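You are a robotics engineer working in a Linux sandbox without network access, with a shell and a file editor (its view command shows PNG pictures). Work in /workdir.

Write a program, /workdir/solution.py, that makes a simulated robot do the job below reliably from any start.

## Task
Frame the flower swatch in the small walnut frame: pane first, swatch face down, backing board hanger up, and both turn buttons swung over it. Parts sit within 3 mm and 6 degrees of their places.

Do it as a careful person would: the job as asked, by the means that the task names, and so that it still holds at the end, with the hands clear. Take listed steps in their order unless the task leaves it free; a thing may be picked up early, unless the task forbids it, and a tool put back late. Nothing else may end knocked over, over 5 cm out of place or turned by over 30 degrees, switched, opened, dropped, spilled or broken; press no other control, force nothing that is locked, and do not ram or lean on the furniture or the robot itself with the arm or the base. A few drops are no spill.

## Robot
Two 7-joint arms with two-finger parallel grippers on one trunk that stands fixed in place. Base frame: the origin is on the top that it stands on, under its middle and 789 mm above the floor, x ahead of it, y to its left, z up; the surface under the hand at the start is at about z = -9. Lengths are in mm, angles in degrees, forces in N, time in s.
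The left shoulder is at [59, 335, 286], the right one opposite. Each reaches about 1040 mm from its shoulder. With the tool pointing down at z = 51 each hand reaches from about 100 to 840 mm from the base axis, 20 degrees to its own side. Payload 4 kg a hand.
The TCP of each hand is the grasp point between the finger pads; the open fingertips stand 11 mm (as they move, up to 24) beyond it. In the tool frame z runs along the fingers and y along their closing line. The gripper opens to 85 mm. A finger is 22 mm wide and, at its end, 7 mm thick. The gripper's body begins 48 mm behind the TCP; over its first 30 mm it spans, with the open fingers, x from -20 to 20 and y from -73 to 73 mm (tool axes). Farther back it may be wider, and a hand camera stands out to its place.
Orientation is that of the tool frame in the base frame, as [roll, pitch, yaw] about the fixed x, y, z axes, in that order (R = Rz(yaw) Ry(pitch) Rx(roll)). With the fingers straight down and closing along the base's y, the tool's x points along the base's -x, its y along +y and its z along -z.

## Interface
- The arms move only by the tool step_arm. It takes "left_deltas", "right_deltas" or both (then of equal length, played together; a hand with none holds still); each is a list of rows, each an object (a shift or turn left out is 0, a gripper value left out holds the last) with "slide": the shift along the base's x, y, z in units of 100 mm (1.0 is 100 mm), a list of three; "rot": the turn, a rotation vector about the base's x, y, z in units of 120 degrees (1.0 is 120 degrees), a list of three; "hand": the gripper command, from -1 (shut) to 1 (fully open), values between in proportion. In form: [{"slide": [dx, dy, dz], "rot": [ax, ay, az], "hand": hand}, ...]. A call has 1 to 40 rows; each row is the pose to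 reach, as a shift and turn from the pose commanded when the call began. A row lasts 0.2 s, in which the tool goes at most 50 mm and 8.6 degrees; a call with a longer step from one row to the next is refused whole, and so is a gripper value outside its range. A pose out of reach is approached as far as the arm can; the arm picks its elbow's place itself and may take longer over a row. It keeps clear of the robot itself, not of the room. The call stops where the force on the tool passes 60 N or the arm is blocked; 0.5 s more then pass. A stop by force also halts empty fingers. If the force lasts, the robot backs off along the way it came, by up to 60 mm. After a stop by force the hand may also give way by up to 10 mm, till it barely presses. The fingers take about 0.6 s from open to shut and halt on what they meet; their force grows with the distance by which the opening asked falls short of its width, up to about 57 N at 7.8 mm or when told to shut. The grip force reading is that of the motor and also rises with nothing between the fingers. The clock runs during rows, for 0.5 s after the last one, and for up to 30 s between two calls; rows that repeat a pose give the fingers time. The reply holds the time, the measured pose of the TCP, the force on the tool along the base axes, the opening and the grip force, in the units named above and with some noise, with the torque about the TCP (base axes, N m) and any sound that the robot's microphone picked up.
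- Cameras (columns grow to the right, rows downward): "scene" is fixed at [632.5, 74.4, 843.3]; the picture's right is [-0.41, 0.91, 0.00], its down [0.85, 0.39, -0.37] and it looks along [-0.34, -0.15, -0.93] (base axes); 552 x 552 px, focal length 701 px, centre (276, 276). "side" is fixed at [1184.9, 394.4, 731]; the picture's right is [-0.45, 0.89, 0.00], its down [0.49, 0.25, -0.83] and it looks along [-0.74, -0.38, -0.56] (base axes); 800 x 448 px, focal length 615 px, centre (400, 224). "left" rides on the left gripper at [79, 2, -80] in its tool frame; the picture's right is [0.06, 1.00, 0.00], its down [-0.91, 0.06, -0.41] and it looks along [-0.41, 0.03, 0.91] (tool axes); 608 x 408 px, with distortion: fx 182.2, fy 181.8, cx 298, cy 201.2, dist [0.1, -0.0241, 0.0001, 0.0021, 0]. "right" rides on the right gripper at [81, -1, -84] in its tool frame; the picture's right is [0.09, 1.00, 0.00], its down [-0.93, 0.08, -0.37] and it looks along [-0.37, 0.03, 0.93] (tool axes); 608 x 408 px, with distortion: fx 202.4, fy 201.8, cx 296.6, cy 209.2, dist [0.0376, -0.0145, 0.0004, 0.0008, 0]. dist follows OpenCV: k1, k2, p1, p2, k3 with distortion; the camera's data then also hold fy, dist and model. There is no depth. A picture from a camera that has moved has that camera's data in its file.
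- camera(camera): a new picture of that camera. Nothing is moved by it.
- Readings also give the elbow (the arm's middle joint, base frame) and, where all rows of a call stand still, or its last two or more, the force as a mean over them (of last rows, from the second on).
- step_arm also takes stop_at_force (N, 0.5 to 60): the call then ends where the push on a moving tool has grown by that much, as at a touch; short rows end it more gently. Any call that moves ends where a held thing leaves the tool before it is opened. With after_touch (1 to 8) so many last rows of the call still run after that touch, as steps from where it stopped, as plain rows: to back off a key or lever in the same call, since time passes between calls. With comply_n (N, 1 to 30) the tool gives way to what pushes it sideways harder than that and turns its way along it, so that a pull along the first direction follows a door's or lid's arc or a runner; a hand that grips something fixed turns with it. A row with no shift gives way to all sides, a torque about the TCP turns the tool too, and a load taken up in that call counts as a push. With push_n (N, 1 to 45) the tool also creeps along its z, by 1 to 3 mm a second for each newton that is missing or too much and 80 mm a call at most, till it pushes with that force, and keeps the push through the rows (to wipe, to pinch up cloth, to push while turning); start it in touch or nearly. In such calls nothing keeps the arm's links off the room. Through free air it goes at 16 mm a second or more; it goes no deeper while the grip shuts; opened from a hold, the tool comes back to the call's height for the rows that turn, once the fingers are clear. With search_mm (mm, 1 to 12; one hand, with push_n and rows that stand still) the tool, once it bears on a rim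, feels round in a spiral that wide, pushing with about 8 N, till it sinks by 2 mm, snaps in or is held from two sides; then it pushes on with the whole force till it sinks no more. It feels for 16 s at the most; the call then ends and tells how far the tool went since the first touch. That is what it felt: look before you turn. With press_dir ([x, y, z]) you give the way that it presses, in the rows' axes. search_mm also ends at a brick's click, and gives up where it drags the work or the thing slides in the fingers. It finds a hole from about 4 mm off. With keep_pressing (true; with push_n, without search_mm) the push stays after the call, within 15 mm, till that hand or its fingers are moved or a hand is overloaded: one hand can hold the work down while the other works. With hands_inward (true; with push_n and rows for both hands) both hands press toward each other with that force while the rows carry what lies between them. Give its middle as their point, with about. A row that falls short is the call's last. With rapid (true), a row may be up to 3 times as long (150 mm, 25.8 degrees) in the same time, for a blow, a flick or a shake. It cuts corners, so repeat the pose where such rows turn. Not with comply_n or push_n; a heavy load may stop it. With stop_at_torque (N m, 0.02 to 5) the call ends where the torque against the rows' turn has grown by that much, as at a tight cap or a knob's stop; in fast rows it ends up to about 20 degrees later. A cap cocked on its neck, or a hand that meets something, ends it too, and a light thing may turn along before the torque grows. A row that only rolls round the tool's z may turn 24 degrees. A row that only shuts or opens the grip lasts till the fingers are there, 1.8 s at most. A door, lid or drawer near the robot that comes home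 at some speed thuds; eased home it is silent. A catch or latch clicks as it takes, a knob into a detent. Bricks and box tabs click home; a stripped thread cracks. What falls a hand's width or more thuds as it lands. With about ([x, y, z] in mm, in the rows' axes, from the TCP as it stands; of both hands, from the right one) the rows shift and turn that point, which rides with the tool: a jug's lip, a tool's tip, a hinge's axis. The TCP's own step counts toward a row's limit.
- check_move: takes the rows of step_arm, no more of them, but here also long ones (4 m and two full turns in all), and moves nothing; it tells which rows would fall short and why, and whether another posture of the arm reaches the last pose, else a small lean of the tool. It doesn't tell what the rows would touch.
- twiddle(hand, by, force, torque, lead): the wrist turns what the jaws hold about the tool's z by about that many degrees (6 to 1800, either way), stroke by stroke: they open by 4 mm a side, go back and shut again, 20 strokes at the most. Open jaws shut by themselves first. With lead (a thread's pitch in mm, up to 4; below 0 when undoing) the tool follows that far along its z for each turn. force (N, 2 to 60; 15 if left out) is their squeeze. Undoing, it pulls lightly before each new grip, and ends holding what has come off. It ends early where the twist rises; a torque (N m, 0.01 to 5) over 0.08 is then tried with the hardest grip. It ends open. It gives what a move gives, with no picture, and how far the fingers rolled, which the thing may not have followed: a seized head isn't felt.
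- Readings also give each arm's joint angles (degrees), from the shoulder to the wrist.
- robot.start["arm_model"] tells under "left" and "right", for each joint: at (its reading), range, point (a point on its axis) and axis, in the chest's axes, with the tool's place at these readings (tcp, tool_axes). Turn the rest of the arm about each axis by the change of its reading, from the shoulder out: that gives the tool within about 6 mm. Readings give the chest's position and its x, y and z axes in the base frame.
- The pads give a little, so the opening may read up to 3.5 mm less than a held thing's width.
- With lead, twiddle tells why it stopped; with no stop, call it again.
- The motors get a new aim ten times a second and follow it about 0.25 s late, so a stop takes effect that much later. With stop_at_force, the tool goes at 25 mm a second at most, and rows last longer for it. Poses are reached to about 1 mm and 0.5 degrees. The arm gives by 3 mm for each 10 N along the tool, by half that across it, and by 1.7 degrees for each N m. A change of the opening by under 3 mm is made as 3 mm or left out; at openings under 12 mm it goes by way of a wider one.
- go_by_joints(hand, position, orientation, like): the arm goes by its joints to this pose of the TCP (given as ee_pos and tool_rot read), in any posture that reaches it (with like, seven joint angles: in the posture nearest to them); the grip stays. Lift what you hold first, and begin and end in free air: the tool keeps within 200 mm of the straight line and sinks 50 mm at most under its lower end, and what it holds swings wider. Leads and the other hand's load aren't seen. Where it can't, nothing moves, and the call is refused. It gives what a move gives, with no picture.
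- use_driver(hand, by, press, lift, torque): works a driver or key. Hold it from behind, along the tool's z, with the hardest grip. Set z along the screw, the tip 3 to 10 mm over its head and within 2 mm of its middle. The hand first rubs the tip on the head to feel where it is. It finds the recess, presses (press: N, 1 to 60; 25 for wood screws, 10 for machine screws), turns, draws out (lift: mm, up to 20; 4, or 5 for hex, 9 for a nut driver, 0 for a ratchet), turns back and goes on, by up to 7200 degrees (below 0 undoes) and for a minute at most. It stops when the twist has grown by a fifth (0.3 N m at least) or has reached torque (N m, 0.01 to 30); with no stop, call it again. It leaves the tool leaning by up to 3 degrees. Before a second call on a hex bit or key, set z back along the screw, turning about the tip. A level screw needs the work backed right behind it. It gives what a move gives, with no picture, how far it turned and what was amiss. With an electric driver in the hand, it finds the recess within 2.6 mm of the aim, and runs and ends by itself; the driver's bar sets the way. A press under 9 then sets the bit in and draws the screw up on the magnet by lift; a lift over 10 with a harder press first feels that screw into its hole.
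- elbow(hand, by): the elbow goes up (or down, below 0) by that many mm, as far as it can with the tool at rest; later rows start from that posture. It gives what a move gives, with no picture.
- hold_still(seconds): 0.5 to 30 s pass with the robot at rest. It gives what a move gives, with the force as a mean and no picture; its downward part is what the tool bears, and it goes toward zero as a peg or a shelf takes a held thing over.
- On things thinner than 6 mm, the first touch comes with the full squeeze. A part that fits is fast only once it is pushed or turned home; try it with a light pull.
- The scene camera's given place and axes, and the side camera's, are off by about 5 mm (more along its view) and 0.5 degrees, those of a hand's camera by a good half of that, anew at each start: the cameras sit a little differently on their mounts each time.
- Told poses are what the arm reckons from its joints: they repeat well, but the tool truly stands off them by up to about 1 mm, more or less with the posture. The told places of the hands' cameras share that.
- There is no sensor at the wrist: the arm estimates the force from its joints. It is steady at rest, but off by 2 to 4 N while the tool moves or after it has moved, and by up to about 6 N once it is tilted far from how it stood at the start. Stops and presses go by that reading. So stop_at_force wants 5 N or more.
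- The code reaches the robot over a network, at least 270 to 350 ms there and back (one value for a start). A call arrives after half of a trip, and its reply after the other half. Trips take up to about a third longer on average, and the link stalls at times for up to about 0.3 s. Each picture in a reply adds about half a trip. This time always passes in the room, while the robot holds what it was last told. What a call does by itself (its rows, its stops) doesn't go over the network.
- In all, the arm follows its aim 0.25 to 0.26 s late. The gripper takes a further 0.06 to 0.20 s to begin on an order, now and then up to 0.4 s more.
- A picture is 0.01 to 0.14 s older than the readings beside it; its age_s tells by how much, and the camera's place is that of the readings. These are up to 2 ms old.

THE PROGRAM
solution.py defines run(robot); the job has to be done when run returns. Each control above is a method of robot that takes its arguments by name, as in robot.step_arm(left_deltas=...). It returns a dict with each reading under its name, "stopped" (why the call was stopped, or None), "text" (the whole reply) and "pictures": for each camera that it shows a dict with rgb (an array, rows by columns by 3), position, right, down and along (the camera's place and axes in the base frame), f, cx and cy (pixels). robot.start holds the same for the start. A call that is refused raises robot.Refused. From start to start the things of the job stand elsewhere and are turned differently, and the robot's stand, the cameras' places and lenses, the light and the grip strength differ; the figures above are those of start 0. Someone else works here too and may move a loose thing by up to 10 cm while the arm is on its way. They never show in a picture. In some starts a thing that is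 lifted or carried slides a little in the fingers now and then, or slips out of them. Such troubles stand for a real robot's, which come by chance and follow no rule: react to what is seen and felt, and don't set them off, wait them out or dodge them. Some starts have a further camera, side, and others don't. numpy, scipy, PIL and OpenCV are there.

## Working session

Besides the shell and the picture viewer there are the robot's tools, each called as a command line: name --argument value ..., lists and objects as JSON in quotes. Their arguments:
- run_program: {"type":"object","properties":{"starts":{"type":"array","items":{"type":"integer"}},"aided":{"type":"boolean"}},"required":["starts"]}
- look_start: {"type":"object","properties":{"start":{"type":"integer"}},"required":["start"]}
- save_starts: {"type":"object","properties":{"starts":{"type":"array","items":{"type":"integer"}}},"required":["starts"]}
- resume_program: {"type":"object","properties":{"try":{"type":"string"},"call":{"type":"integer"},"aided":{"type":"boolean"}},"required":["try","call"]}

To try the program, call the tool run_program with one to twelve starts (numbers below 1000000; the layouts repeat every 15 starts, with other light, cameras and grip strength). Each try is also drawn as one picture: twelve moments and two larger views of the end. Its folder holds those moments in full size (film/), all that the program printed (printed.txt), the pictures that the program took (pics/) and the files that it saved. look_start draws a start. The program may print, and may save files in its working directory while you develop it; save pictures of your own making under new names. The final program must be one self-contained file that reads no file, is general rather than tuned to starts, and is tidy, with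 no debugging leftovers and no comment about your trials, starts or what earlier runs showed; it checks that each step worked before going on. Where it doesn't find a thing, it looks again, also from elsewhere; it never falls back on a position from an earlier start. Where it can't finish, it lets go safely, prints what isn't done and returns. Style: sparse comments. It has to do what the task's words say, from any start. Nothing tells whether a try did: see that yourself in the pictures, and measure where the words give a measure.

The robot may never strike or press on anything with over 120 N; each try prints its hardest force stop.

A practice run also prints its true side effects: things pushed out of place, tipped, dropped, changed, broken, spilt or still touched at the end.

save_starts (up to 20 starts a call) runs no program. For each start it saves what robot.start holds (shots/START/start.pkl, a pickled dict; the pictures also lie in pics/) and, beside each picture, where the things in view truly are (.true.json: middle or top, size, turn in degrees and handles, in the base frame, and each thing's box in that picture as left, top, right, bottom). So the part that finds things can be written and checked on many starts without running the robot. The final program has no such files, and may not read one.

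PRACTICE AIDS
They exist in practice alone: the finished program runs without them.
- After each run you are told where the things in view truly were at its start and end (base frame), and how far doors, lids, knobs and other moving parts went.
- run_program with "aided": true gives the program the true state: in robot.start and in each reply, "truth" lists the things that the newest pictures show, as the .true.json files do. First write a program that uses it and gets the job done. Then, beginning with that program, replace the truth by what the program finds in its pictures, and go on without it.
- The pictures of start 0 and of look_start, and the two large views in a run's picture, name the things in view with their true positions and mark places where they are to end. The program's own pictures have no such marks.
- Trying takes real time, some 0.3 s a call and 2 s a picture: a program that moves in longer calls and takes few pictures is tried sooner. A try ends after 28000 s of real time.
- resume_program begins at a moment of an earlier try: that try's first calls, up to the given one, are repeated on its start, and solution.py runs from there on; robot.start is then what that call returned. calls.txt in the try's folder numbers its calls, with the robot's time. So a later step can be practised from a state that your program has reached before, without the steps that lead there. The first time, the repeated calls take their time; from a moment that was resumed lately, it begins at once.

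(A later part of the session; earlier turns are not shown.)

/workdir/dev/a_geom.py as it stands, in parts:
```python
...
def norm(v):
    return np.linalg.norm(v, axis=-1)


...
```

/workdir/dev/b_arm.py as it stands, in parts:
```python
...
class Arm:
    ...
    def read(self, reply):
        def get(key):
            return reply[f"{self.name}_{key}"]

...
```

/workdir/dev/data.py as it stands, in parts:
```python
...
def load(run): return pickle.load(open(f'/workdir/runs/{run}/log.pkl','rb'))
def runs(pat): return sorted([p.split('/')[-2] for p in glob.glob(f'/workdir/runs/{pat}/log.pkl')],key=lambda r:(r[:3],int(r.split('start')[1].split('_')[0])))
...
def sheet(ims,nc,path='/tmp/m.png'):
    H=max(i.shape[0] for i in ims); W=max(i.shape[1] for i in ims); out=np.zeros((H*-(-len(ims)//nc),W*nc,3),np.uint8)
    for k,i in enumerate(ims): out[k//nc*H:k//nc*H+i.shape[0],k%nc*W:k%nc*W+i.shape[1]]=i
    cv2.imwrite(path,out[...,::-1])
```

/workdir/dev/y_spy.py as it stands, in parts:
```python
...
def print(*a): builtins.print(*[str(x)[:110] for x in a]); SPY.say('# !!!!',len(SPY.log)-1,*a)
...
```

```bash
cd /workdir/dev && cat y_spy.py sm.sh ed.py lib.py mk.sh mont.py; ls ../runs
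```

```text
import pickle,time,builtins,traceback
NAMES=dict(frame='small walnut frame',pane='acrylic pane',swatch='flower swatch',board='backing board',rest='ribbed rest')
np.set_printoptions(precision=1,suppress=True,linewidth=200)
class Spy:
    def __init__(s,r):
        s.r=r; s.start=r.start; s.Refused=r.Refused; s.T={}; s.log=[]; s.f=open('trace.txt','w'); s.last={}; s.upd(r.start); s.stack=['']; s.job=None
    def upd(s,rep):
        for t in rep.get('truth') or []:
            o=s.T.get(t['name']); s.T[t['name']]=t
            if o and any(o.get(k)!=t.get(k) for k in('centre','yaw','foot_top_z')) and 'button' not in t['name']: s.say('      ~',t['name'].split()[-1],t['centre'],t.get('yaw'),t.get('tilt'),t.get('foot_top_z'))
        s.last.update({k:v for k,v in rep.items() if k not in('pictures','truth')})
    def say(s,*a): builtins.print(*a,file=s.f,flush=True)
    def __getattr__(s,n):
        def call(**kw):
            try: rep=getattr(s.r,n)(**kw)
            except s.Refused as e: s.say('  ',n,'REFUSED',e); raise
            h='left' if 'left_deltas' in kw else 'right'; tag='/'.join(s.stack[-2:])
            extra=[l[:200] for l in rep['text'].split('\n') if not l.startswith(('left_','right_','time_s','chest','stops so')) and 'joints allow' not in l]
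            if n=='step_arm': s.say('  ',s.stack[-1],h[0],len(kw[h+'_deltas']),'t',rep['time_s'],rep[h+'_ee_pos'],'F',rep[h+'_force'],'o',rep[h+'_opening'],rep[h+'_grasp_force'],np.round(rep[h+'_joint angles']).astype(int),*extra)
            elif n!='camera': s.say('  ',n,h[0],len(kw.get(h+'_deltas',[])),*extra)
            s.upd(rep)
            if n=='camera': s.say('   pic',len(s.log),kw['camera'],tag); s.log.append(dict(tag=tag,cam=kw['camera'],pic=rep['pictures'][kw['camera']],last=dict(s.last),truth=dict(s.T),known={k:tuple(v) for k,v in s.job.known.items()},scale=s.job.scale,table=s.job.table,tall=s.job.tall))
            return rep
        return call
def err(n,P,H=None):
    t=SPY.T.get(NAMES[n])
    if not t: return pos(P)
    s=(SPY.T[NAMES['frame']]['size'][0]+SPY.T[NAMES['frame']]['size'][1])/221.8; h={'frame':-13.7,'pane':2,'swatch':2.7,'board':14.1,'rest':-t['size'][2]/s}[n]*s
    e=apply(P,Z*h/2)-[*t['centre'][:2],(t['centre'][2]+sum(t['foot_top_z']))/3]
    if H is not None: e=apply(turn(-Z*yaw_of(H)),e)
    return f"err{e} yaw{wrap(yaw_of(P)-t['yaw'],180):.1f} tilt{tilt_of(P):.1f}/{t['tilt']}"
def spy(name,after=None):
    f=getattr(Job,name)
    def g(self,*a,**k):
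        SPY.stack.append(name+''.join(':'+x for x in a if isinstance(x,str) and x in NAMES))
        try: r=f(self,*a,**k)
        finally: tag=SPY.stack.pop()
        if after:
            try: SPY.say('#',len(SPY.log)-1,tag,*after(self,r,*a))
            except Exception as e: SPY.say('# spy',repr(e))
        return r
    setattr(Job,name,g)
def _find(j,r,n):
    o=[f'sup{j.known[n].support:.2f} s{j.known[n].scale:.3f}',err(n,r)]
    if n in PARTS and gap(r,j.seat(n))[0]<40: p=inv(j.seat(n))@r; o+=['REL',pos(p),f'{wrap(yaw_of(p),180):.1f} {tilt_of(p):.1f}']
    return o
def _pinched(j,r,arm,*a):
    t=SPY.T.get(NAMES['swatch'])
    return [arm.opening,t and apply(inv(arm.pose),t['centre'])-Z*(tip_reach(3)+j.width/2)]
spy('find',_find); spy('survey',lambda j,r,n:[list(j.known)]); spy('map_tall_things',lambda j,r:[len(j.tall)])
spy('approach',lambda j,r,arm,n,*a:[arm.name]); spy('in_hand',lambda j,r,arm,n,*a:[err(n,r,arm.pose)])
spy('frame_in',lambda j,r,*a:[f"sup{r.support:.2f}",err('frame',r.pose,j.working.pose)])
spy('take',lambda j,r,*a:[f'cost{r[1].cost:.1f} lean{180-tilt_of(r[1].pose):.0f} floor{r[1].on_floor} w{r[1].width:.1f} o{j.hold[1]} sq{r[1].squeeze:.1f}',apply(r[1].pose,Z*tip_reach(r[1].width))])
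spy('refresh_rest',lambda j,r:[f"sup{j.known['rest'].support:.2f}",err('rest',j.known['rest'].pose,j.known['rest'].pose)])
spy('scoop_up',lambda j,r,arm,s:[s.slope,s.side,round(s.depth,1),round(s.offset,1)]); spy('pinched',_pinched)
for n in('nudge','lay_in','drop_in','set_down','back_off'): spy(n,lambda *a:[])
spy('swing_button',lambda j,r,e:[r,[t['now'] for t in SPY.T.values() if 'button' in t['name']]])
def print(*a): builtins.print(*[str(x)[:110] for x in a]); SPY.say('# !!!!',len(SPY.log)-1,*a)
def run(robot):
    global SPY
    SPY=Spy(robot); j=SPY.job=Job(SPY)
    try: variant(j); j.run()
    except Exception: builtins.print(traceback.format_exc()[-700:])
    finally: pickle.dump(SPY.log,open('log.pkl','wb')); SPY.say('# end',SPY.last['time_s'])
def variant(j): pass
# usage: sm.sh runprefix pattern
for d in /workdir/runs/$1*; do echo "== ${d##*/}"; grep '^#' $d/trace.txt | grep -E "$2" | cut -c3-${3:-150}; done
def sub(f,*prs):
    p='/workdir/dev/'+f; s=open(p).read()
    for a,b in zip(prs[::2],prs[1::2]):
        if isinstance(a,tuple):
            i=s.index(a[0]); j=s.index(a[1],i+1) if a[1] else len(s); s=s[:i]+b+s[j:]
        else:
            assert s.count(a)==1,(s.count(a),a); s=s.replace(a,b)
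    open(p,'w').write(s)
import glob as _g
for _f in sorted(_g.glob('/workdir/dev/[a-h]_*.py')): exec(compile(open(_f).read(),_f,'exec'))
from data import *
np.set_printoptions(precision=2,suppress=True,linewidth=200)
def overlay(pic,view,shape,pose,scale,size=300,margin=12,extra=()):
    P=view.project(apply(pose,shape.edges[:,:2]*scale)); lo,hi=P.reshape(-1,2).min(0)-margin,P.reshape(-1,2).max(0)+margin; k=size/(hi-lo).max(); c=(lo+hi)/2
    im=cv2.warpAffine((255*(pic['rgb']/255)**.8).astype(np.uint8),np.array([[k,0,size/2-k*c[0]],[0,k,size/2-k*c[1]]]),(size,size),flags=cv2.INTER_CUBIC)
    for p in ((P.mean(1)-c)*k+size/2): cv2.circle(im,tuple((p*16).round().astype(int)),20,(255,0,0),-1,cv2.LINE_AA,4)
    for p in extra: cv2.circle(im,tuple((((view.project(p)-c)*k+size/2)*16).round().astype(int)),20,(0,255,0),-1,cv2.LINE_AA,4)
    return im
def label(im,t):
    im=np.ascontiguousarray(im); cv2.putText(im,t,(3,13),0,.42,(0,0,0),3); cv2.putText(im,t,(3,13),0,.42,(255,255,0),1); return im
NAMES={'frame':F,'pane':PA,'swatch':SW,'board':BO,'rest':RE}
@functools.lru_cache(None)
def mount(r,h):
    M=[mount_error(View(l['pic']),tool(l),85) for l in load(r) if l['cam']==h and l['last'][h+'_opening']>84]
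    return np.mean([m for m,s in M if s>.75] or [np.eye(4)],0)
def view_of(r,l):
    h=l['cam']
    if h in('scene','side'): return View(l['pic'])
    T=tool(l); v=View(l['pic'],hand_boxes(T,l['last'][h+'_opening'])); v.pose=T@mount(r,h)@inv(T)@v.pose; return v
def true_scale(l): t=l['truth']; return (t[F]['size'][0]+t[F]['size'][1]+t[PA]['size'][0])/(127+94.8+86.5)
def true_pose(l,n):
    t=l['truth'][NAMES[n]]; s=true_scale(l); h={'frame':-13.7,'pane':2,'swatch':2.7,'board':14.1,'rest':-t['size'][2]/s}[n]*s
    return flat_pose([*t['centre'][:2],(t['centre'][2]+sum(t['foot_top_z']))/3-h/2],t['yaw'])
def rectify(l,v,P,size,k):
    g=patch(size,0,(int(size[0]*k),int(size[1]*k))); g[:,1]*=-1; uv=v.project(apply(P,g)).reshape(int(size[1]*k),-1,2).astype(np.float32)
    return (255*(cv2.remap(l['pic']['rgb'],uv,None,cv2.INTER_CUBIC)/255)**.8).astype(np.uint8)
def pairs(L,tag):
    I=[i for i,l in enumerate(L) if l['tag']==tag and l['cam'] in('left','right')]
    return [(L[a],L[b]) for a,b in zip(I[::2],I[1::2])]

def known(l,n): return Fit(*l['known'][n])
cd /workdir/dev; cat [a-h]_*.py "$@" > ../solution.py; python -m pyflakes ../solution.py 2>/dev/null | head; python -c "import ast;ast.parse(open('/workdir/solution.py').read())"; wc -l ../solution.py
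import sys,pickle,numpy as np,cv2
L=pickle.load(open(sys.argv[1]+'/log.pkl','rb'))
idx=eval(sys.argv[2]); nc=int(sys.argv[3]) if len(sys.argv)>3 else 3
ims=[]
for i in idx:
    im=np.ascontiguousarray(L[i]['pic']['rgb'][...,::-1]); 
    if im.shape[:2]!=(408,608):
        s=min(408/im.shape[0],608/im.shape[1]); t=cv2.resize(im,None,fx=s,fy=s); im=np.zeros((408,608,3),np.uint8); im[:t.shape[0],:t.shape[1]]=t
    cv2.putText(im,f"{i} {L[i]['cam']} {L[i]['tag']}",(5,15),0,.5,(0,255,255),1); ims.append(im)
while len(ims)%nc: ims.append(ims[0]*0)
cv2.imwrite('/tmp/m.png',np.vstack([np.hstack(ims[k:k+nc]) for k in range(0,len(ims),nc)]))
002_start1
003_start16
004_start31
004_start46
004_start61
005_start31
005_start61
006_start14
006_start3
006_start76
007_start0
007_start12
007_start13
007_start14
007_start2
007_start4
007_start5
007_start6
007_start7
007_start76
007_start8
007_start9
008_start6
008_start91
009_start3
009_start6
010_start0
010_start1
010_start12
010_start14
010_start5
010_start7
010_start76
010_start9
```

```bash
cd /workdir/dev && sh sm.sh 010_start9 '.' 170 | head -32; sh sm.sh 010_start12 '.' 170 | head -30; sh sm.sh 010_start0 '.' 170 | head -30
```

```text
== 010_start9
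0 survey ['board', 'swatch', 'pane', 'frame', 'rest']
8 map_tall_things 305
10 find:frame sup0.83 s1.014 err[-0.2  0.1 -1.1] yaw-0.6 tilt0.0/0
10 find:frame sup0.83 s1.014 err[-0.2  0.1 -1.1] yaw-0.6 tilt0.0/0
12 find:pane sup0.96 s1.018 err[ 0.9 -0.2 -0.1] yaw0.0 tilt0.4/0
12 refresh_rest sup0.79 err[-11.6   0.7  -1.9] yaw-0.1 tilt0.0/0
13 approach:pane right
13 take:pane cost3.2 lean25 floorFalse w55.2 o55.2 sq6.0 [ 4.   0.  -1.9]
14 in_hand:pane err[0.1 0.1 0.1] yaw0.0 tilt0.3/0
14 frame_in sup0.86 err[0.4 0.2 0.1] yaw-0.7 tilt0.0/0
15 in_hand:pane err[-3.   0.1 -3.1] yaw-0.3 tilt5.5/13
15 frame_in sup0.74 err[ 0.1 -0.1  0.1] yaw0.1 tilt0.0/0
16 in_hand:pane err[-0.9 -0.5 -2.1] yaw0.1 tilt5.9/11
16 frame_in sup0.76 err[ 0.8 -0.5  0.2] yaw-0.2 tilt0.0/0
17 in_hand:pane err[-0.5  0.  -2. ] yaw0.1 tilt8.5/13
17 frame_in sup0.80 err[ 0.6 -0.1  0.2] yaw-0.4 tilt0.0/0
17 drop_in:pane
19 find:frame sup0.75 s1.013 err[-0.4 -0.4 -0.8] yaw-0.4 tilt0.0/0
19 find:pane sup0.99 s1.017 err[-0.1  0.1 -0.5] yaw0.0 tilt7.0/8 REL [0.2 0.4 5.8] 0.4 7.0
19 nudge:pane
21 find:frame sup0.75 s1.011 err[-0.1 -0.3 -0.8] yaw-0.4 tilt0.0/0
21 find:pane sup0.99 s1.016 err[ 0.1  0.2 -0.4] yaw0.0 tilt6.9/8 REL [0.2 0.5 5.8] 0.4 6.9
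21 nudge:pane
23 find:frame sup0.74 s1.014 err[-0.1 -0.2 -1.1] yaw-0.4 tilt0.0/0
23 find:pane sup0.99 s1.018 err[ 0.1  0.4 -0.7] yaw0.0 tilt6.9/8 REL [0.2 0.5 5.9] 0.4 6.9
23 nudge:pane
25 find:frame sup0.74 s1.010 err[ 0.  -0.5 -0.5] yaw-0.4 tilt0.0/0
25 find:pane sup0.99 s1.015 err[ 0.3  0.1 -0.2] yaw0.1 tilt6.8/8 REL [0.2 0.5 5.8] 0.5 6.8
25 nudge:pane
27 find:frame sup0.77 s1.013 err[-0.1 -0.3 -0.6] yaw-0.4 tilt0.0/0
27 find:pane sup0.99 s1.015 err[-0.5 -0.4 -0.1] yaw0.1 tilt6.6/8 REL [ 0.5 -0.2  6. ] 0.5 6.6
== 010_start12
0 survey ['board', 'swatch', 'pane', 'frame', 'rest']
8 map_tall_things 21
10 find:frame sup0.82 s0.985 err[ 1.3 -0.5 -0.1] yaw-0.6 tilt0.0/0
12 find:board sup0.95 s0.984 err[-0.5 -0.5  0.7] yaw-0.0 tilt3.3/2
13 approach:board left
13 take:board cost0.0 lean0 floorFalse w11.8 o12.0 sq8.0 [0.  0.  5.5]
14 in_hand:board err[-0.2 -0.1  0.1] yaw0.2 tilt0.2/0
14 set_down:board
15 survey ['board', 'pane', 'swatch', 'frame', 'rest']
17 find:frame sup0.81 s0.986 err[ 1.2 -0.6 -0.4] yaw-0.5 tilt0.0/0
19 find:pane sup0.96 s0.984 err[ 0.8 -0.9  0.3] yaw-0.5 tilt0.6/0
19 refresh_rest sup0.72 err[-9.7  0.6 -1.4] yaw-0.4 tilt0.0/0
20 approach:pane right
20 take:pane cost0.0 lean0 floorFalse w53.6 o53.5 sq6.0 [ 0.   0.  -6.5]
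21 in_hand:pane err[-0.  -0.5 -0.5] yaw0.2 tilt0.7/0
21 frame_in sup0.83 err[ 0.9 -0.5 -0.4] yaw-0.6 tilt0.0/0
22 in_hand:pane err[ 0.1 -0.6  0.2] yaw0.5 tilt7.6/8
22 frame_in sup0.80 err[ 0.5 -0.8 -0.4] yaw0.1 tilt0.0/0
23 in_hand:pane err[-0.1 -0.7 -0.3] yaw-0.5 tilt0.7/0
23 frame_in sup0.85 err[-0.1 -0.5 -0.3] yaw0.1 tilt0.0/0
23 drop_in:pane
25 find:frame sup0.78 s0.985 err[ 0.6 -0.2 -0.2] yaw-0.0 tilt0.0/0
25 find:pane sup0.99 s0.985 err[0.6 0.3 0.2] yaw0.2 tilt7.7/8 REL [-0.2 -0.5  5.8] 0.2 7.7
25 nudge:pane
27 find:frame sup0.76 s0.986 err[ 0.6 -0.3 -0.4] yaw-0.0 tilt0.0/0
27 find:pane sup0.99 s0.985 err[0.6 0.3 0.2] yaw0.0 tilt7.6/8 REL [-0.2 -0.4  6. ] 0.1 7.6
27 nudge:pane
29 find:frame sup0.77 s0.987 err[ 0.4 -0.4 -0.5] yaw-0.1 tilt0.0/0
29 find:pane sup0.99 s0.986 err[ 0.3  0.4 -0.1] yaw0.2 tilt7.6/8 REL [-0.3 -0.2  5.9] 0.3 7.6
== 010_start0
0 survey ['board', 'swatch', 'frame', 'rest']
8 map_tall_things 19
10 find:frame sup0.83 s0.974 err[-0.4  0.5 -0.1] yaw-0.4 tilt0.0/0
12 find:board sup0.93 s0.979 err[-0.7  0.6  0.1] yaw-0.6 tilt0.5/0
13 approach:board left
13 take:board cost0.0 lean0 floorFalse w11.7 o11.5 sq8.0 [0.  0.  5.5]
14 in_hand:board err[0.4 1.1 0.5] yaw-0.2 tilt0.5/0
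14 set_down:board
15 survey ['board', 'pane', 'swatch', 'frame', 'rest']
17 find:frame sup0.86 s0.973 err[-0.1  0.9  0.7] yaw-0.2 tilt0.0/0
19 find:pane sup0.99 s0.979 err[-0.   0.9  0.5] yaw0.2 tilt0.4/0
19 refresh_rest sup0.97 err[-7.3  0.6  1.3] yaw0.0 tilt0.0/0
20 approach:pane right
20 take:pane cost4.0 lean25 floorFalse w53.0 o53.3 sq6.0 [ 2.   0.  -0.4]
21 in_hand:pane err[0.6 0.6 0.9] yaw-0.2 tilt0.2/0
21 frame_in sup0.83 err[0.8 1.  0.3] yaw-0.3 tilt0.0/0
22 in_hand:pane err[0.7 0.9 0.6] yaw-0.2 tilt0.6/0
22 frame_in sup0.82 err[1.  0.2 0.4] yaw-0.4 tilt0.0/0
22 drop_in:pane
24 find:frame sup0.86 s0.979 err[-0.1  0.2 -0.2] yaw-0.3 tilt0.0/0
24 find:pane sup0.92 s0.978 err[-0.4  0.2  0.5] yaw-0.4 tilt1.1/0 REL [-0.2  0.3  0.3] -0.0 1.1
24 find:frame sup0.86 s0.979 err[-0.   0.2 -0.2] yaw-0.3 tilt0.0/0
26 find:swatch sup0.99 s0.979 err[0.  0.5 0.5] yaw-0.1 tilt0.4/0
26 refresh_rest sup0.98 err[-7.3  0.5  0.3] yaw-0.0 tilt0.0/0
27 approach:swatch left
end 188.1
```

```bash
cd /workdir/dev && cat data.py; cat > /tmp/q.py <<'E'
exec(open('/workdir/dev/lib.py').read())
import json,glob
for r in sorted(glob.glob('/workdir/runs/0[01]*')):
    try: L=pickle.load(open(r+'/log.pkl','rb'))
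    except Exception as e: continue
    try:
        print(r.split('/')[-1],[[t.get('now') for n,t in l['truth'].items() if 'button' in n] for l in (L[0],L[len(L)//2],L[-1])])
    except Exception as e: print(r,e)
L=pickle.load(open('/workdir/runs/010_start9/log.pkl','rb'))
print([t for n,t in L[19]['truth'].items() if 'button' in n])
E
python /tmp/q.py; python mont.py ../runs/010_start9 '[9,15,19,20]' 2
```

```text
import pickle,glob,numpy as np,cv2,json,functools
from scipy.spatial.transform import Rotation
F,PA,SW,BO,RE='small walnut frame','acrylic pane','flower swatch','backing board','ribbed rest'
@functools.lru_cache(3)
def load(run): return pickle.load(open(f'/workdir/runs/{run}/log.pkl','rb'))
def runs(pat): return sorted([p.split('/')[-2] for p in glob.glob(f'/workdir/runs/{pat}/log.pkl')],key=lambda r:(r[:3],int(r.split('start')[1].split('_')[0])))
def tool(l,h=None):
    h=h or l['cam']; T=np.eye(4); T[:3,3]=l['last'][h+'_ee_pos']; T[:3,:3]=Rotation.from_euler('xyz',l['last'][h+'_tool_rot'],degrees=True).as_matrix(); return T
def sheet(ims,nc,path='/tmp/m.png'):
    H=max(i.shape[0] for i in ims); W=max(i.shape[1] for i in ims); out=np.zeros((H*-(-len(ims)//nc),W*nc,3),np.uint8)
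    for k,i in enumerate(ims): out[k//nc*H:k//nc*H+i.shape[0],k%nc*W:k%nc*W+i.shape[1]]=i
    cv2.imwrite(path,out[...,::-1])Traceback (most recent call last):
  File "/tmp/q.py", line 1, in <module>
    exec(open('/workdir/dev/lib.py').read())
    ~~~~^^^^^^^^^^^^^^^^^^^^^^^^^^^^^^^^^^^^
  File "<string>", line 3, in <module>
ModuleNotFoundError: No module named 'data'
```

View /tmp/m.png

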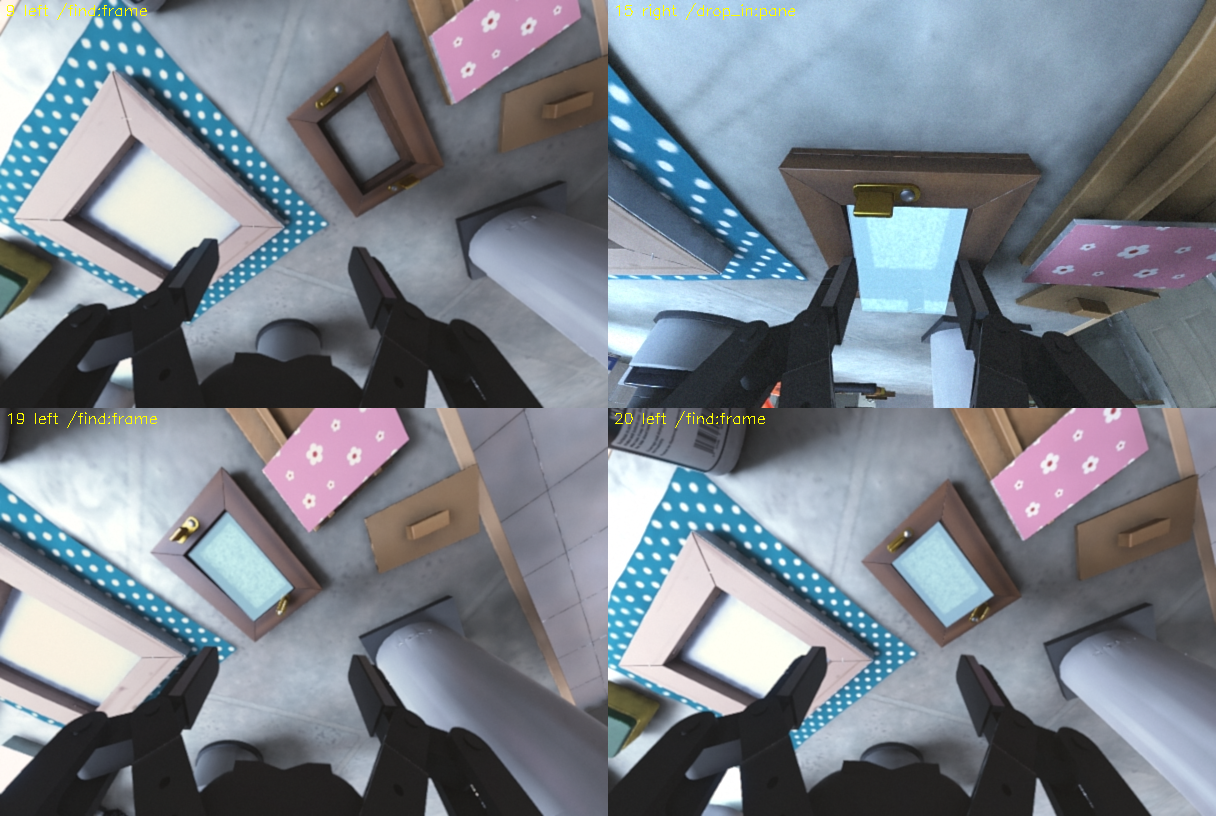

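```bash
cd /workdir/dev && cp /tmp/q.py q.py && python q.py; ls ../shots | wc -l; python - <<'E'
import json,glob
A=[]
for d in sorted(glob.glob('/workdir/shots/*'),key=lambda s:int(s.split('/')[-1])):
    fs=glob.glob(d+'/**/*scene*.true.json',recursive=True)
    if not fs: continue
    t=json.load(open(fs[0])); t=t if isinstance(t,list) else t.get('things',t)
    A.append((int(d.split('/')[-1]),[x.get('now') for x in t if 'button' in x['name']]))
print(A)
E
```

```text
002_start1 [[0.0, 0.0], [0.0, 0.0], [0.0, 0.0]]
003_start16 [[0.0, 0.0], [0.0, 0.0], [24.6, 74.3]]
004_start31 [[0.0, 0.0], [0.0, 0.0], [0.0, 0.0]]
004_start46 [[0.0, 0.0], [0.0, 0.0], [0.0, 0.0]]
004_start61 [[0.0, 0.0], [0.0, 0.0], [0.0, 0.0]]
/workdir/runs/005_start31 list index out of range
005_start61 [[0.0, 0.0], [0.0, 0.0], [0.0, 0.0]]
006_start14 [[0.0, 0.0], [0.0, 0.0], [0.0, 0.0]]
006_start3 [[0.0, 0.0], [0.0, 0.0], [90.0, 90.1]]
006_start76 [[0.0, 0.0], [0.0, 0.0], [0.0, 0.0]]
007_start0 [[0.0, 0.0], [0.0, 0.0], [0.0, 0.0]]
007_start12 [[0.0, 0.0], [0.0, 0.0], [0.0, 0.0]]
007_start13 [[0.0, 0.0], [0.0, 0.0], [90.0, 2.7]]
007_start14 [[0.0, 0.0], [0.0, 0.0], [0.0, 0.0]]
007_start2 [[0.0, 0.0], [0.0, 0.0], [0.0, 0.0]]
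007_start4 [[0.0, 0.0], [0.0, 0.0], [0.0, 0.0]]
007_start5 [[0.0, 0.0], [0.0, 0.0], [88.9, 82.3]]
007_start6 [[0.0, 0.0], [0.0, 0.0], [89.2, 90.0]]
007_start7 [[0.0, 0.0], [0.0, 0.0], [0.0, 0.0]]
007_start76 [[0.0, 0.0], [0.0, 0.0], [0.0, 0.0]]
007_start8 [[0.0, 0.0], [0.0, 0.0], [89.1, 32.6]]
007_start9 [[0.0, 0.0], [0.0, 0.0], [0.0, 0.0]]
008_start6 [[0.0, 0.0], [0.0, 0.0], [0.0, 0.0]]
008_start91 [[0.0, 0.0], [0.0, 0.0], [0.0, 0.0]]
009_start3 [[0.0, 0.0], [0.0, -0.0], [89.5, 89.4]]
009_start6 [[0.0, 0.0], [0.0, 0.0], [0.0, 0.0]]
010_start0 [[0.0, 0.0], [0.0, 0.0], [0.0, 12.2]]
010_start1 [[0.0, 0.0], [0.0, 0.0], [0.0, 0.0]]
010_start12 [[0.0, 0.0], [0.0, 30.8], [0.0, 29.3]]
/workdir/runs/010_start14 list index out of range
010_start5 [[0.0, 0.0], [0.0, 0.0], [0.0, 0.0]]
010_start7 [[0.0, 0.0], [0.0, 0.0], [0.0, 0.0]]
010_start76 [[0.0, 0.0], [0.0, 0.0], [0.0, 0.0]]
010_start9 [[0.0, 0.0], [0.0, 30.8], [0.0, 30.8]]
[{'name': 'right turn button', 'centre': [303.0, -196.0, 13.0], 'moves': 'turns', 'axis': [0.0, 0.0, 1.0], 'pivot': [305.0, -206.0, 8.0], 'now': 0.0, 'shut_open': [90.0, 0.0]}, {'name': 'left turn button', 'centre': [203.0, -232.0, 13.0], 'moves': 'turns', 'axis': [0.0, 0.0, 1.0], 'pivot': [197.0, -224.0, 8.0], 'now': 30.8, 'shut_open': [90.0, 0.0]}]
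20
[(0, [0.0, 0.0]), (1, [0.0, 0.0]), (2, [0.0, 0.0]), (3, [0.0, 0.0]), (4, [0.0, 0.0]), (5, [0.0, 0.0]), (6, [0.0, 0.0]), (7, [0.0, 0.0]), (8, [0.0, 0.0]), (9, [0.0, 0.0]), (10, [0.0, 0.0]), (11, [0.0, 0.0]), (12, [0.0, 0.0]), (13, [0.0, 0.0]), (14, [0.0, 0.0]), (15, [0.0, 0.0]), (16, [0.0, 0.0]), (17, [0.0, 0.0]), (18, [0.0, 0.0]), (19, [0.0, 0.0])]
```

```bash
cd /workdir/dev && python - <<'E'
import pickle
for r in ('010_start9','010_start12','010_start0'):
    L=pickle.load(open(f'/workdir/runs/{r}/log.pkl','rb'))
    print(r,[(i,l['tag'][-9:],[t.get('now') for n,t in l['truth'].items() if 'button' in n][1]) for i,l in enumerate(L) if 12<i<27])
E
grep -n -A16 'pic 14' ../runs/010_start9/trace.txt | cut -c1-170; python mont.py ../runs/010_start12 '[21,22,23,25]' 2
```

```text
010_start9 [(13, 'oach:pane', 0.0), (14, 'p_in:pane', 0.0), (15, 'p_in:pane', 46.8), (16, 'p_in:pane', 43.0), (17, 'p_in:pane', 32.1), (18, 'ind:frame', 30.8), (19, 'ind:frame', 30.8), (20, 'ind:frame', 30.8), (21, 'ind:frame', 30.8), (22, 'ind:frame', 30.8), (23, 'ind:frame', 30.8), (24, 'ind:frame', 30.8), (25, 'ind:frame', 30.8), (26, 'ind:frame', 30.8)]
010_start12 [(13, 'ach:board', 0.0), (14, 'own:board', 0.0), (15, '/survey', 0.0), (16, 'ind:frame', 0.0), (17, 'ind:frame', 0.0), (18, 'find:pane', 0.0), (19, 'find:pane', 0.0), (20, 'oach:pane', 0.0), (21, 'p_in:pane', 0.0), (22, 'p_in:pane', 30.8), (23, 'p_in:pane', 29.3), (24, 'ind:frame', 29.3), (25, 'ind:frame', 29.3), (26, 'ind:frame', 29.3)]
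010_start0 [(13, 'ach:board', 0.0), (14, 'own:board', 0.0), (15, '/survey', 0.0), (16, 'ind:frame', 0.0), (17, 'ind:frame', 0.0), (18, 'find:pane', 0.0), (19, 'find:pane', 0.0), (20, 'oach:pane', 0.0), (21, 'p_in:pane', 0.0), (22, 'p_in:pane', 12.2), (23, 'ind:frame', 12.2), (24, 'ind:frame', 12.2), (25, 'nd:swatch', 12.2), (26, 'nd:swatch', 12.2)]
56:   pic 14 right /drop_in:pane
57-# 14 in_hand:pane err[0.1 0.1 0.1] yaw0.0 tilt0.3/0
58-# 14 frame_in sup0.86 err[0.4 0.2 0.1] yaw-0.7 tilt0.0/0
59-   drop_in:pane r 11 t 113.9 [252.9, -215.9, 34.1] F [-1.8, 0.4, 7.2] o 55.2 50.9 [ 21  39  -3 125  -6  42  -8]
60-      ~ pane [249.0, -216.0, 16.0] 10.0 9 [8.0, 24.0]
61-   drop_in:pane r 2 t 115.2 [254.3, -215.3, 31.8] F [-1.8, 0.7, 8.2] o 55.2 51.5 [ 21  39  -3 125  -6  41  -8]
62-      ~ pane [251.0, -216.0, 14.0] 9.0 12 [3.0, 24.0]
63-   drop_in:pane r 2 t 116.5 [255.0, -214.9, 31.6] F [-0.1, -0.4, 7.8] o 55.2 50.4 [ 21  39  -3 125  -6  41  -8]
64-      ~ pane [251.0, -215.0, 14.0] 10.0 12 [3.0, 24.0]
65-   drop_in:pane r 2 t 117.8 [254.6, -214.8, 30.6] F [1.6, -0.4, 8.4] o 55.2 51.7 [ 21  39  -3 125  -6  41  -8]
66-      ~ pane [251.0, -216.0, 13.0] 10.0 13 [2.0, 24.0]
67-   drop_in:pane r 2 t 119.2 [253.2, -215.5, 31.1] F [1.2, -0.1, 4.5] o 55.2 50.9 [ 20  39  -3 125  -6  40  -8]
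68-      ~ frame [249.0, -216.0, 1.0] 9.0 0 [-6.0, 8.0]
69-      ~ pane [250.0, -216.0, 13.0] 9.0 13 [2.0, 24.0]
70-   pic 15 right /drop_in:pane
71-# 15 in_hand:pane err[-3.   0.1 -3.1] yaw-0.3 tilt5.5/13
72-# 15 frame_in sup0.74 err[ 0.1 -0.1  0.1] yaw0.1 tilt0.0/0
```

View /tmp/m.png

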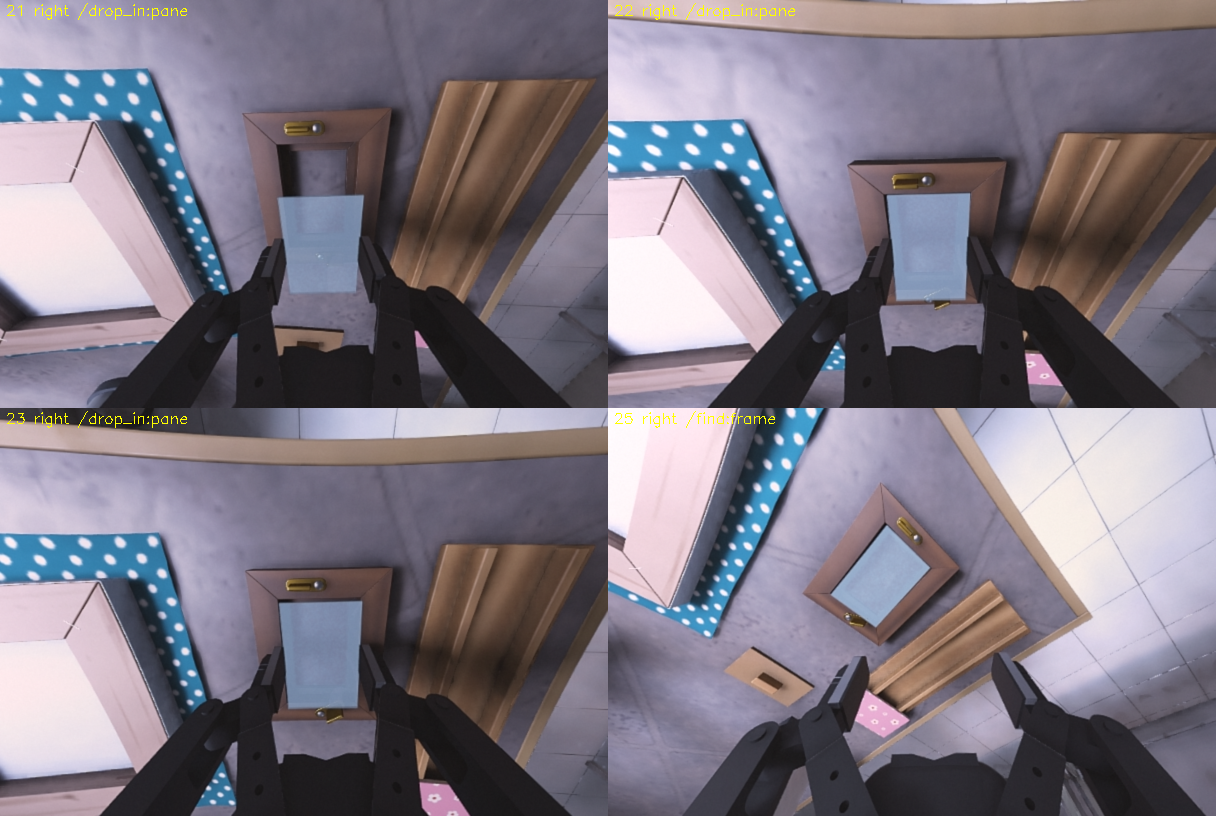

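```bash
cd /workdir/dev && head -12 ../runs/010_start14/trace.txt | cut -c1-330; ls ../runs/010_start14 ../runs/010_start14/film; python - <<'E'
import json,glob,pickle,numpy as np
for k in range(15):
    d=f'/workdir/shots/{k}'
    s=pickle.load(open(d+'/start.pkl','rb')); T={}
    for f in glob.glob(d+'/**/*.true.json',recursive=True):
        t=json.load(open(f)); t=t if isinstance(t,list) else t.get('things',t)
        for x in t: T[x['name']]=x
    print(k,np.round(s['pictures']['scene']['position']).astype(int),'side' in s['pictures'],*[n.split()[-1][:2]+str([int(c) for c in T[n]['centre'][:2]]) for n in ('small walnut frame','acrylic pane','flower swatch','backing board','ribbed rest') if n in T], np.round(s['left_ee_pos']).astype(int),np.round(s['right_ee_pos']).astype(int))
E
```

```text
   survey l 33 t 5.5 [404.9, 565.5, 304.9] F [-1.3, -7.5, 5.2] o 85.0 0.1 [ -5  14  49  96 -24  73  92] the left forearm leant on something, up to 37 N stopped in row 24 (left hand): the arm was blocked (hand on something outside); the commanded pose is now the measured one
# !!!! -1 Trying again: stopped in row 24 (left hand): the arm was blocked (hand on something outside); the commanded pose is now the measured one
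# -1 back_off
   survey l 15 t 7.4 [405.6, 562.3, 308.1] F [1.9, -2.4, 0.0] o 85.0 0.0 [ -3  14  51  97 -26  73  86] the left forearm leant on something, up to 35 N stopped in row 6 (left hand): the force on the tool passed its limit at 60 N (the readings are from after the stop); the commanded pose is now the measured one
# !!!! -1 Trying again: stopped in row 6 (left hand): the force on the tool passed its limit at 60 N (the readings are from after the stop); the commanded pose is now the measured one
# -1 back_off
   survey l 14 t 9.4 [396.4, 561.8, 310.0] F [2.0, -3.7, 0.0] o 85.0 0.1 [ -2  13  54  98 -26  73  82] the left forearm leant on something, up to 46 N hardest press of base, trunk or arm so far: 34 N stopped in row 6 (left hand): the arm was blocked (forearm on something outside); the commanded pose is now the measured one
# !!!! -1 Trying again: stopped in row 6 (left hand): the arm was blocked (forearm on something outside); the commanded pose is now the measured one
# -1 back_off
   survey l 13 t 11.1 [386.3, 562.5, 310.6] F [2.4, -4.1, 2.1] o 85.0 0.0 [ -1  12  54  99 -24  72  78] the left forearm leant on something, up to 36 N hardest press of base, trunk or arm so far: 34 N stopped in row 5 (left hand): the force on the tool passed its limit at 60 N (the readings are from after the stop); the commande
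# !!!! -1 Trying again: stopped in row 5 (left hand): the force on the tool passed its limit at 60 N (the readings are from after the stop); the commanded pose is now the measured one
# -1 back_off
../runs/010_start14:
calls.txt
film
film.png
log.pkl
pics
printed.txt
solution.py
trace.txt

../runs/010_start14/film:
00_0s.png
01_0s.png
02_5s.png
03_5s.png
04_11s.png
05_11s.png
06_17s.png
07_17s.png
08_22s.png
09_22s.png
10_26s.png
11_26s.png
0 [632  74 843] True fr[413, 30] pa[581, -33] sw[440, -157] bo[582, -38] re[508, -98] [421 184 255] [ 416 -195  271]
1 [ 56 -31 843] True fr[399, -21] pa[553, -7] sw[456, -144] bo[345, 71] re[502, -76] [444 118 265] [ 499 -215  260]
2 [426  75 899] True fr[385, -15] pa[494, -95] sw[341, -183] bo[358, -21] re[419, -137] [442 124 326] [ 449 -307  263]
3 [302 -42 982] True fr[286, -50] pa[530, -29] sw[377, -141] bo[492, 18] re[452, -84] [512 183 247] [ 489 -237  267]
4 [ 353 -229 1012] True fr[357, -182] pa[378, -309] sw[213, -302] bo[378, -226] re[297, -305] [543 -21 330] [ 484 -552  269]
5 [ 658 -221  894] True fr[359, -95] pa[496, -143] sw[346, -237] bo[420, -222] re[424, -189] [544  -5 292] [ 475 -410  310]
6 [ 333 -137  981] True fr[373, -105] pa[457, -243] sw[272, -273] bo[200, -326] re[362, -257] [543  -8 307] [ 458 -508  284]
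7 [170  30 895] True fr[424, 17] pa[603, 111] sw[525, -36] bo[554, 124] re[562, 37] [563 333 272] [ 448 -104  323]
8 [ 150 -170  877] True fr[365, 24] pa[561, -3] sw[416, -90] bo[295, 14] re[486, -46] [428 169 310] [ 428 -167  311]
9 [ 189 -126  923] True fr[250, -216] pa[459, -295] sw[284, -325] bo[199, -377] re[373, -309] [453 -78 314] [ 422 -464  338]
10 [ 584 -191  927] True fr[341, -26] pa[466, -104] sw[308, -184] bo[431, -151] re[386, -144] [541  50 290] [ 528 -357  253]
11 [ 32 -77 843] True fr[389, 51] pa[503, -55] sw[361, -154] bo[407, 19] re[430, -103] [438 142 282] [ 433 -156  260]
12 [321  -1 920] True fr[357, -200] pa[420, -307] sw[231, -334] bo[294, -170] re[325, -322] [376 -14 239] [ 477 -539  286]
13 [134 -63 896] True fr[308, -204] pa[362, -340] sw[189, -321] bo[312, -285] re[276, -331] [452 -86 242] [ 403 -480  298]
14 [224 -63 916] True fr[204, -288] pa[362, -455] sw[172, -457] bo[234, -207] re[266, -453] [373 -52 328] [ 443 -485  285]
```

```bash
cd /workdir/dev && python - <<'E'
from data import *
ims=[]
for k in (14,0,1,4,7,9):
    s=pickle.load(open(f'/workdir/shots/{k}/start.pkl','rb')); ims.append(cv2.resize(s['pictures']['side']['rgb'],(520,292)))
f=cv2.imread('/workdir/runs/010_start14/film/03_5s.png')[...,::-1]; print(f.shape); ims[-1]=cv2.resize(f,(520,292))
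sheet(ims,3)
E
```

```text
(400, 640, 3)
```

View /tmp/m.png

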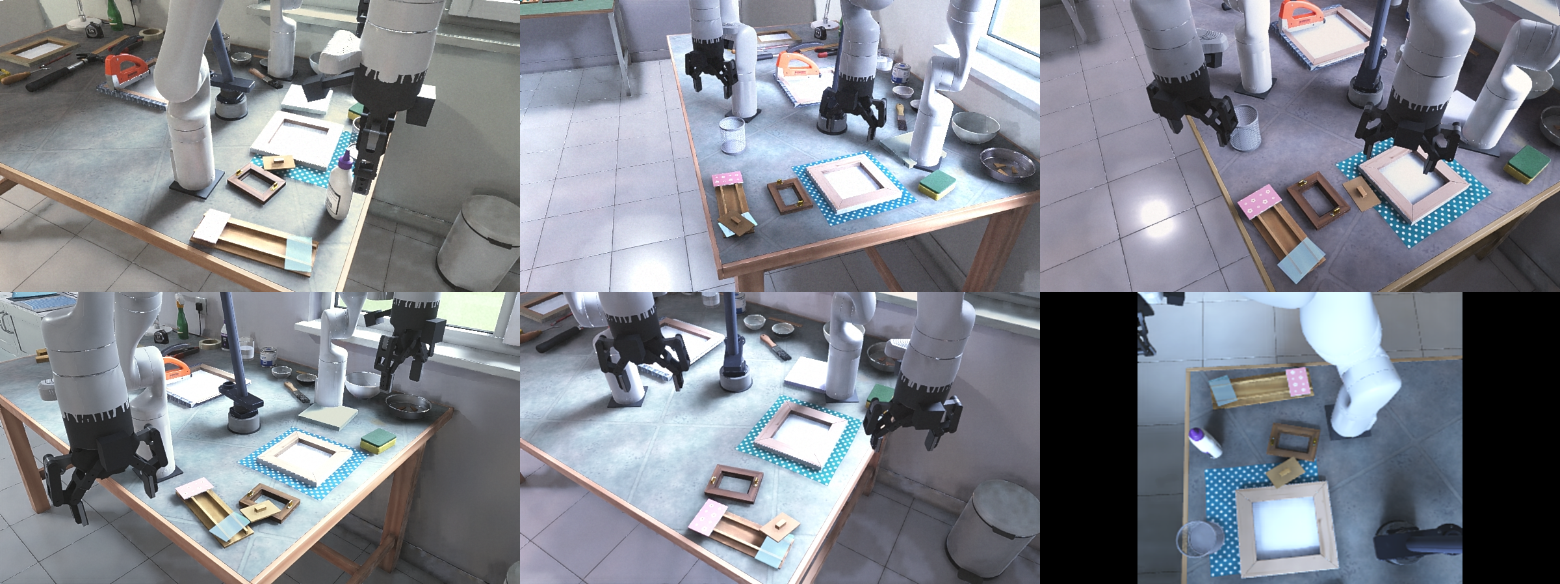

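```bash
cd /workdir/dev && cat > q.py <<'E'
exec(open('/workdir/dev/lib.py').read())
for r in runs('010*'):
    L=load(r)
    if len(L)<10: continue
    l=L[10]; tall=l['tall']; used=np.zeros(len(tall),bool); o=[]
    for n,t in l['truth'].items():
        if 'foot_top_z' in t and t['foot_top_z'][1]>50 and norm(np.array(t['centre'][:2])-l['truth'][F]['centre'][:2])<450:
            m=norm(tall[:,:2]-t['centre'][:2])<max(t['size'][:2])/2+20; used|=m
            o.append(f"{n}{[int(c) for c in t['centre'][:2]]} top{t['foot_top_z'][1]:.0f}: {m.sum()} z{tall[m,2].max() if m.any() else ''}")
    rest=tall[~used]; rest=rest[np.min([norm(rest[:,:2]-c) for c in ([59,335],[59,-335],[0,0])],0)>110] if len(rest) else rest
    print(r,o,'other',len(rest),rest[::max(1,len(rest)//4)].astype(int).tolist())
E
python q.py; sh sm.sh 010_start7 '.' 140 | head -24
```

```text
010_start0 ['pen pot[278, -240] top89: 19 z90.0'] other 0 []
010_start1 ['pen pot[285, -262] top93: 127 z100.0'] other 1 [[570, -70, 60]]
010_start5 ['pen pot[248, -332] top97: 95 z100.0'] other 0 []
010_start7 [] other 0 []
010_start9 ['glue bottle[439, -120] top169: 78 z160.0'] other 0 []
010_start12 [] other 0 []
010_start76 ['pen pot[285, -262] top93: 129 z120.0'] other 0 []
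== 010_start7
0 survey ['board', 'swatch', 'pane', 'frame', 'rest']
8 map_tall_things 0
10 find:frame sup0.84 s0.964 err[ 0.4 -1.3 -0.3] yaw-0.5 tilt0.0/0
12 find:board sup0.96 s0.964 err[ 0.7 -0.6  0.5] yaw-0.6 tilt18.4/19
13 approach:board left
13 take:board cost0.0 lean0 floorFalse w11.6 o11.5 sq8.0 [0.  0.  5.5]
14 in_hand:board err[ 1.9  0.2 -0.2] yaw0.2 tilt0.8/0
14 set_down:board
15 survey ['board', 'pane', 'swatch', 'frame', 'rest']
17 find:frame sup0.83 s0.966 err[-0.1 -0.3 -0.5] yaw-0.1 tilt0.0/0
!!!! 28 Trying again: the pane was not found
28 back_off
30 find:frame sup0.81 s0.963 err[ 0.2 -1.4  0.3] yaw-0.5 tilt0.0/0
32 find:pane sup0.71 s0.962 err[ 0.2 -1.1  0.5] yaw-0.4 tilt1.1/0
32 refresh_rest sup0.96 err[ 0.3 -0.7  1.5] yaw-0.3 tilt0.0/0
33 approach:pane left
33 take:pane cost0.0 lean0 floorFalse w52.4 o52.5 sq6.0 [ 0.   0.  -6.5]
34 in_hand:pane err[ 0.4  0.2 -0.1] yaw-0.6 tilt1.2/1
34 frame_in sup0.79 err[ 1.2 -0.1  0.3] yaw-0.5 tilt0.0/0
35 in_hand:pane err[ 0.6 -0.2  0.2] yaw-0.2 tilt0.3/1
35 frame_in sup0.55 err[1.  0.1 0. ] yaw-0.6 tilt0.0/0
35 drop_in:pane
37 find:frame sup0.81 s0.961 err[ 0.4 -1.5  0.7] yaw-0.4 tilt0.0/0
```

```bash
cd /workdir/dev && python mont.py ../runs/010_start7 '[18,19,31,32]' 2
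```

```text
(no output)
```

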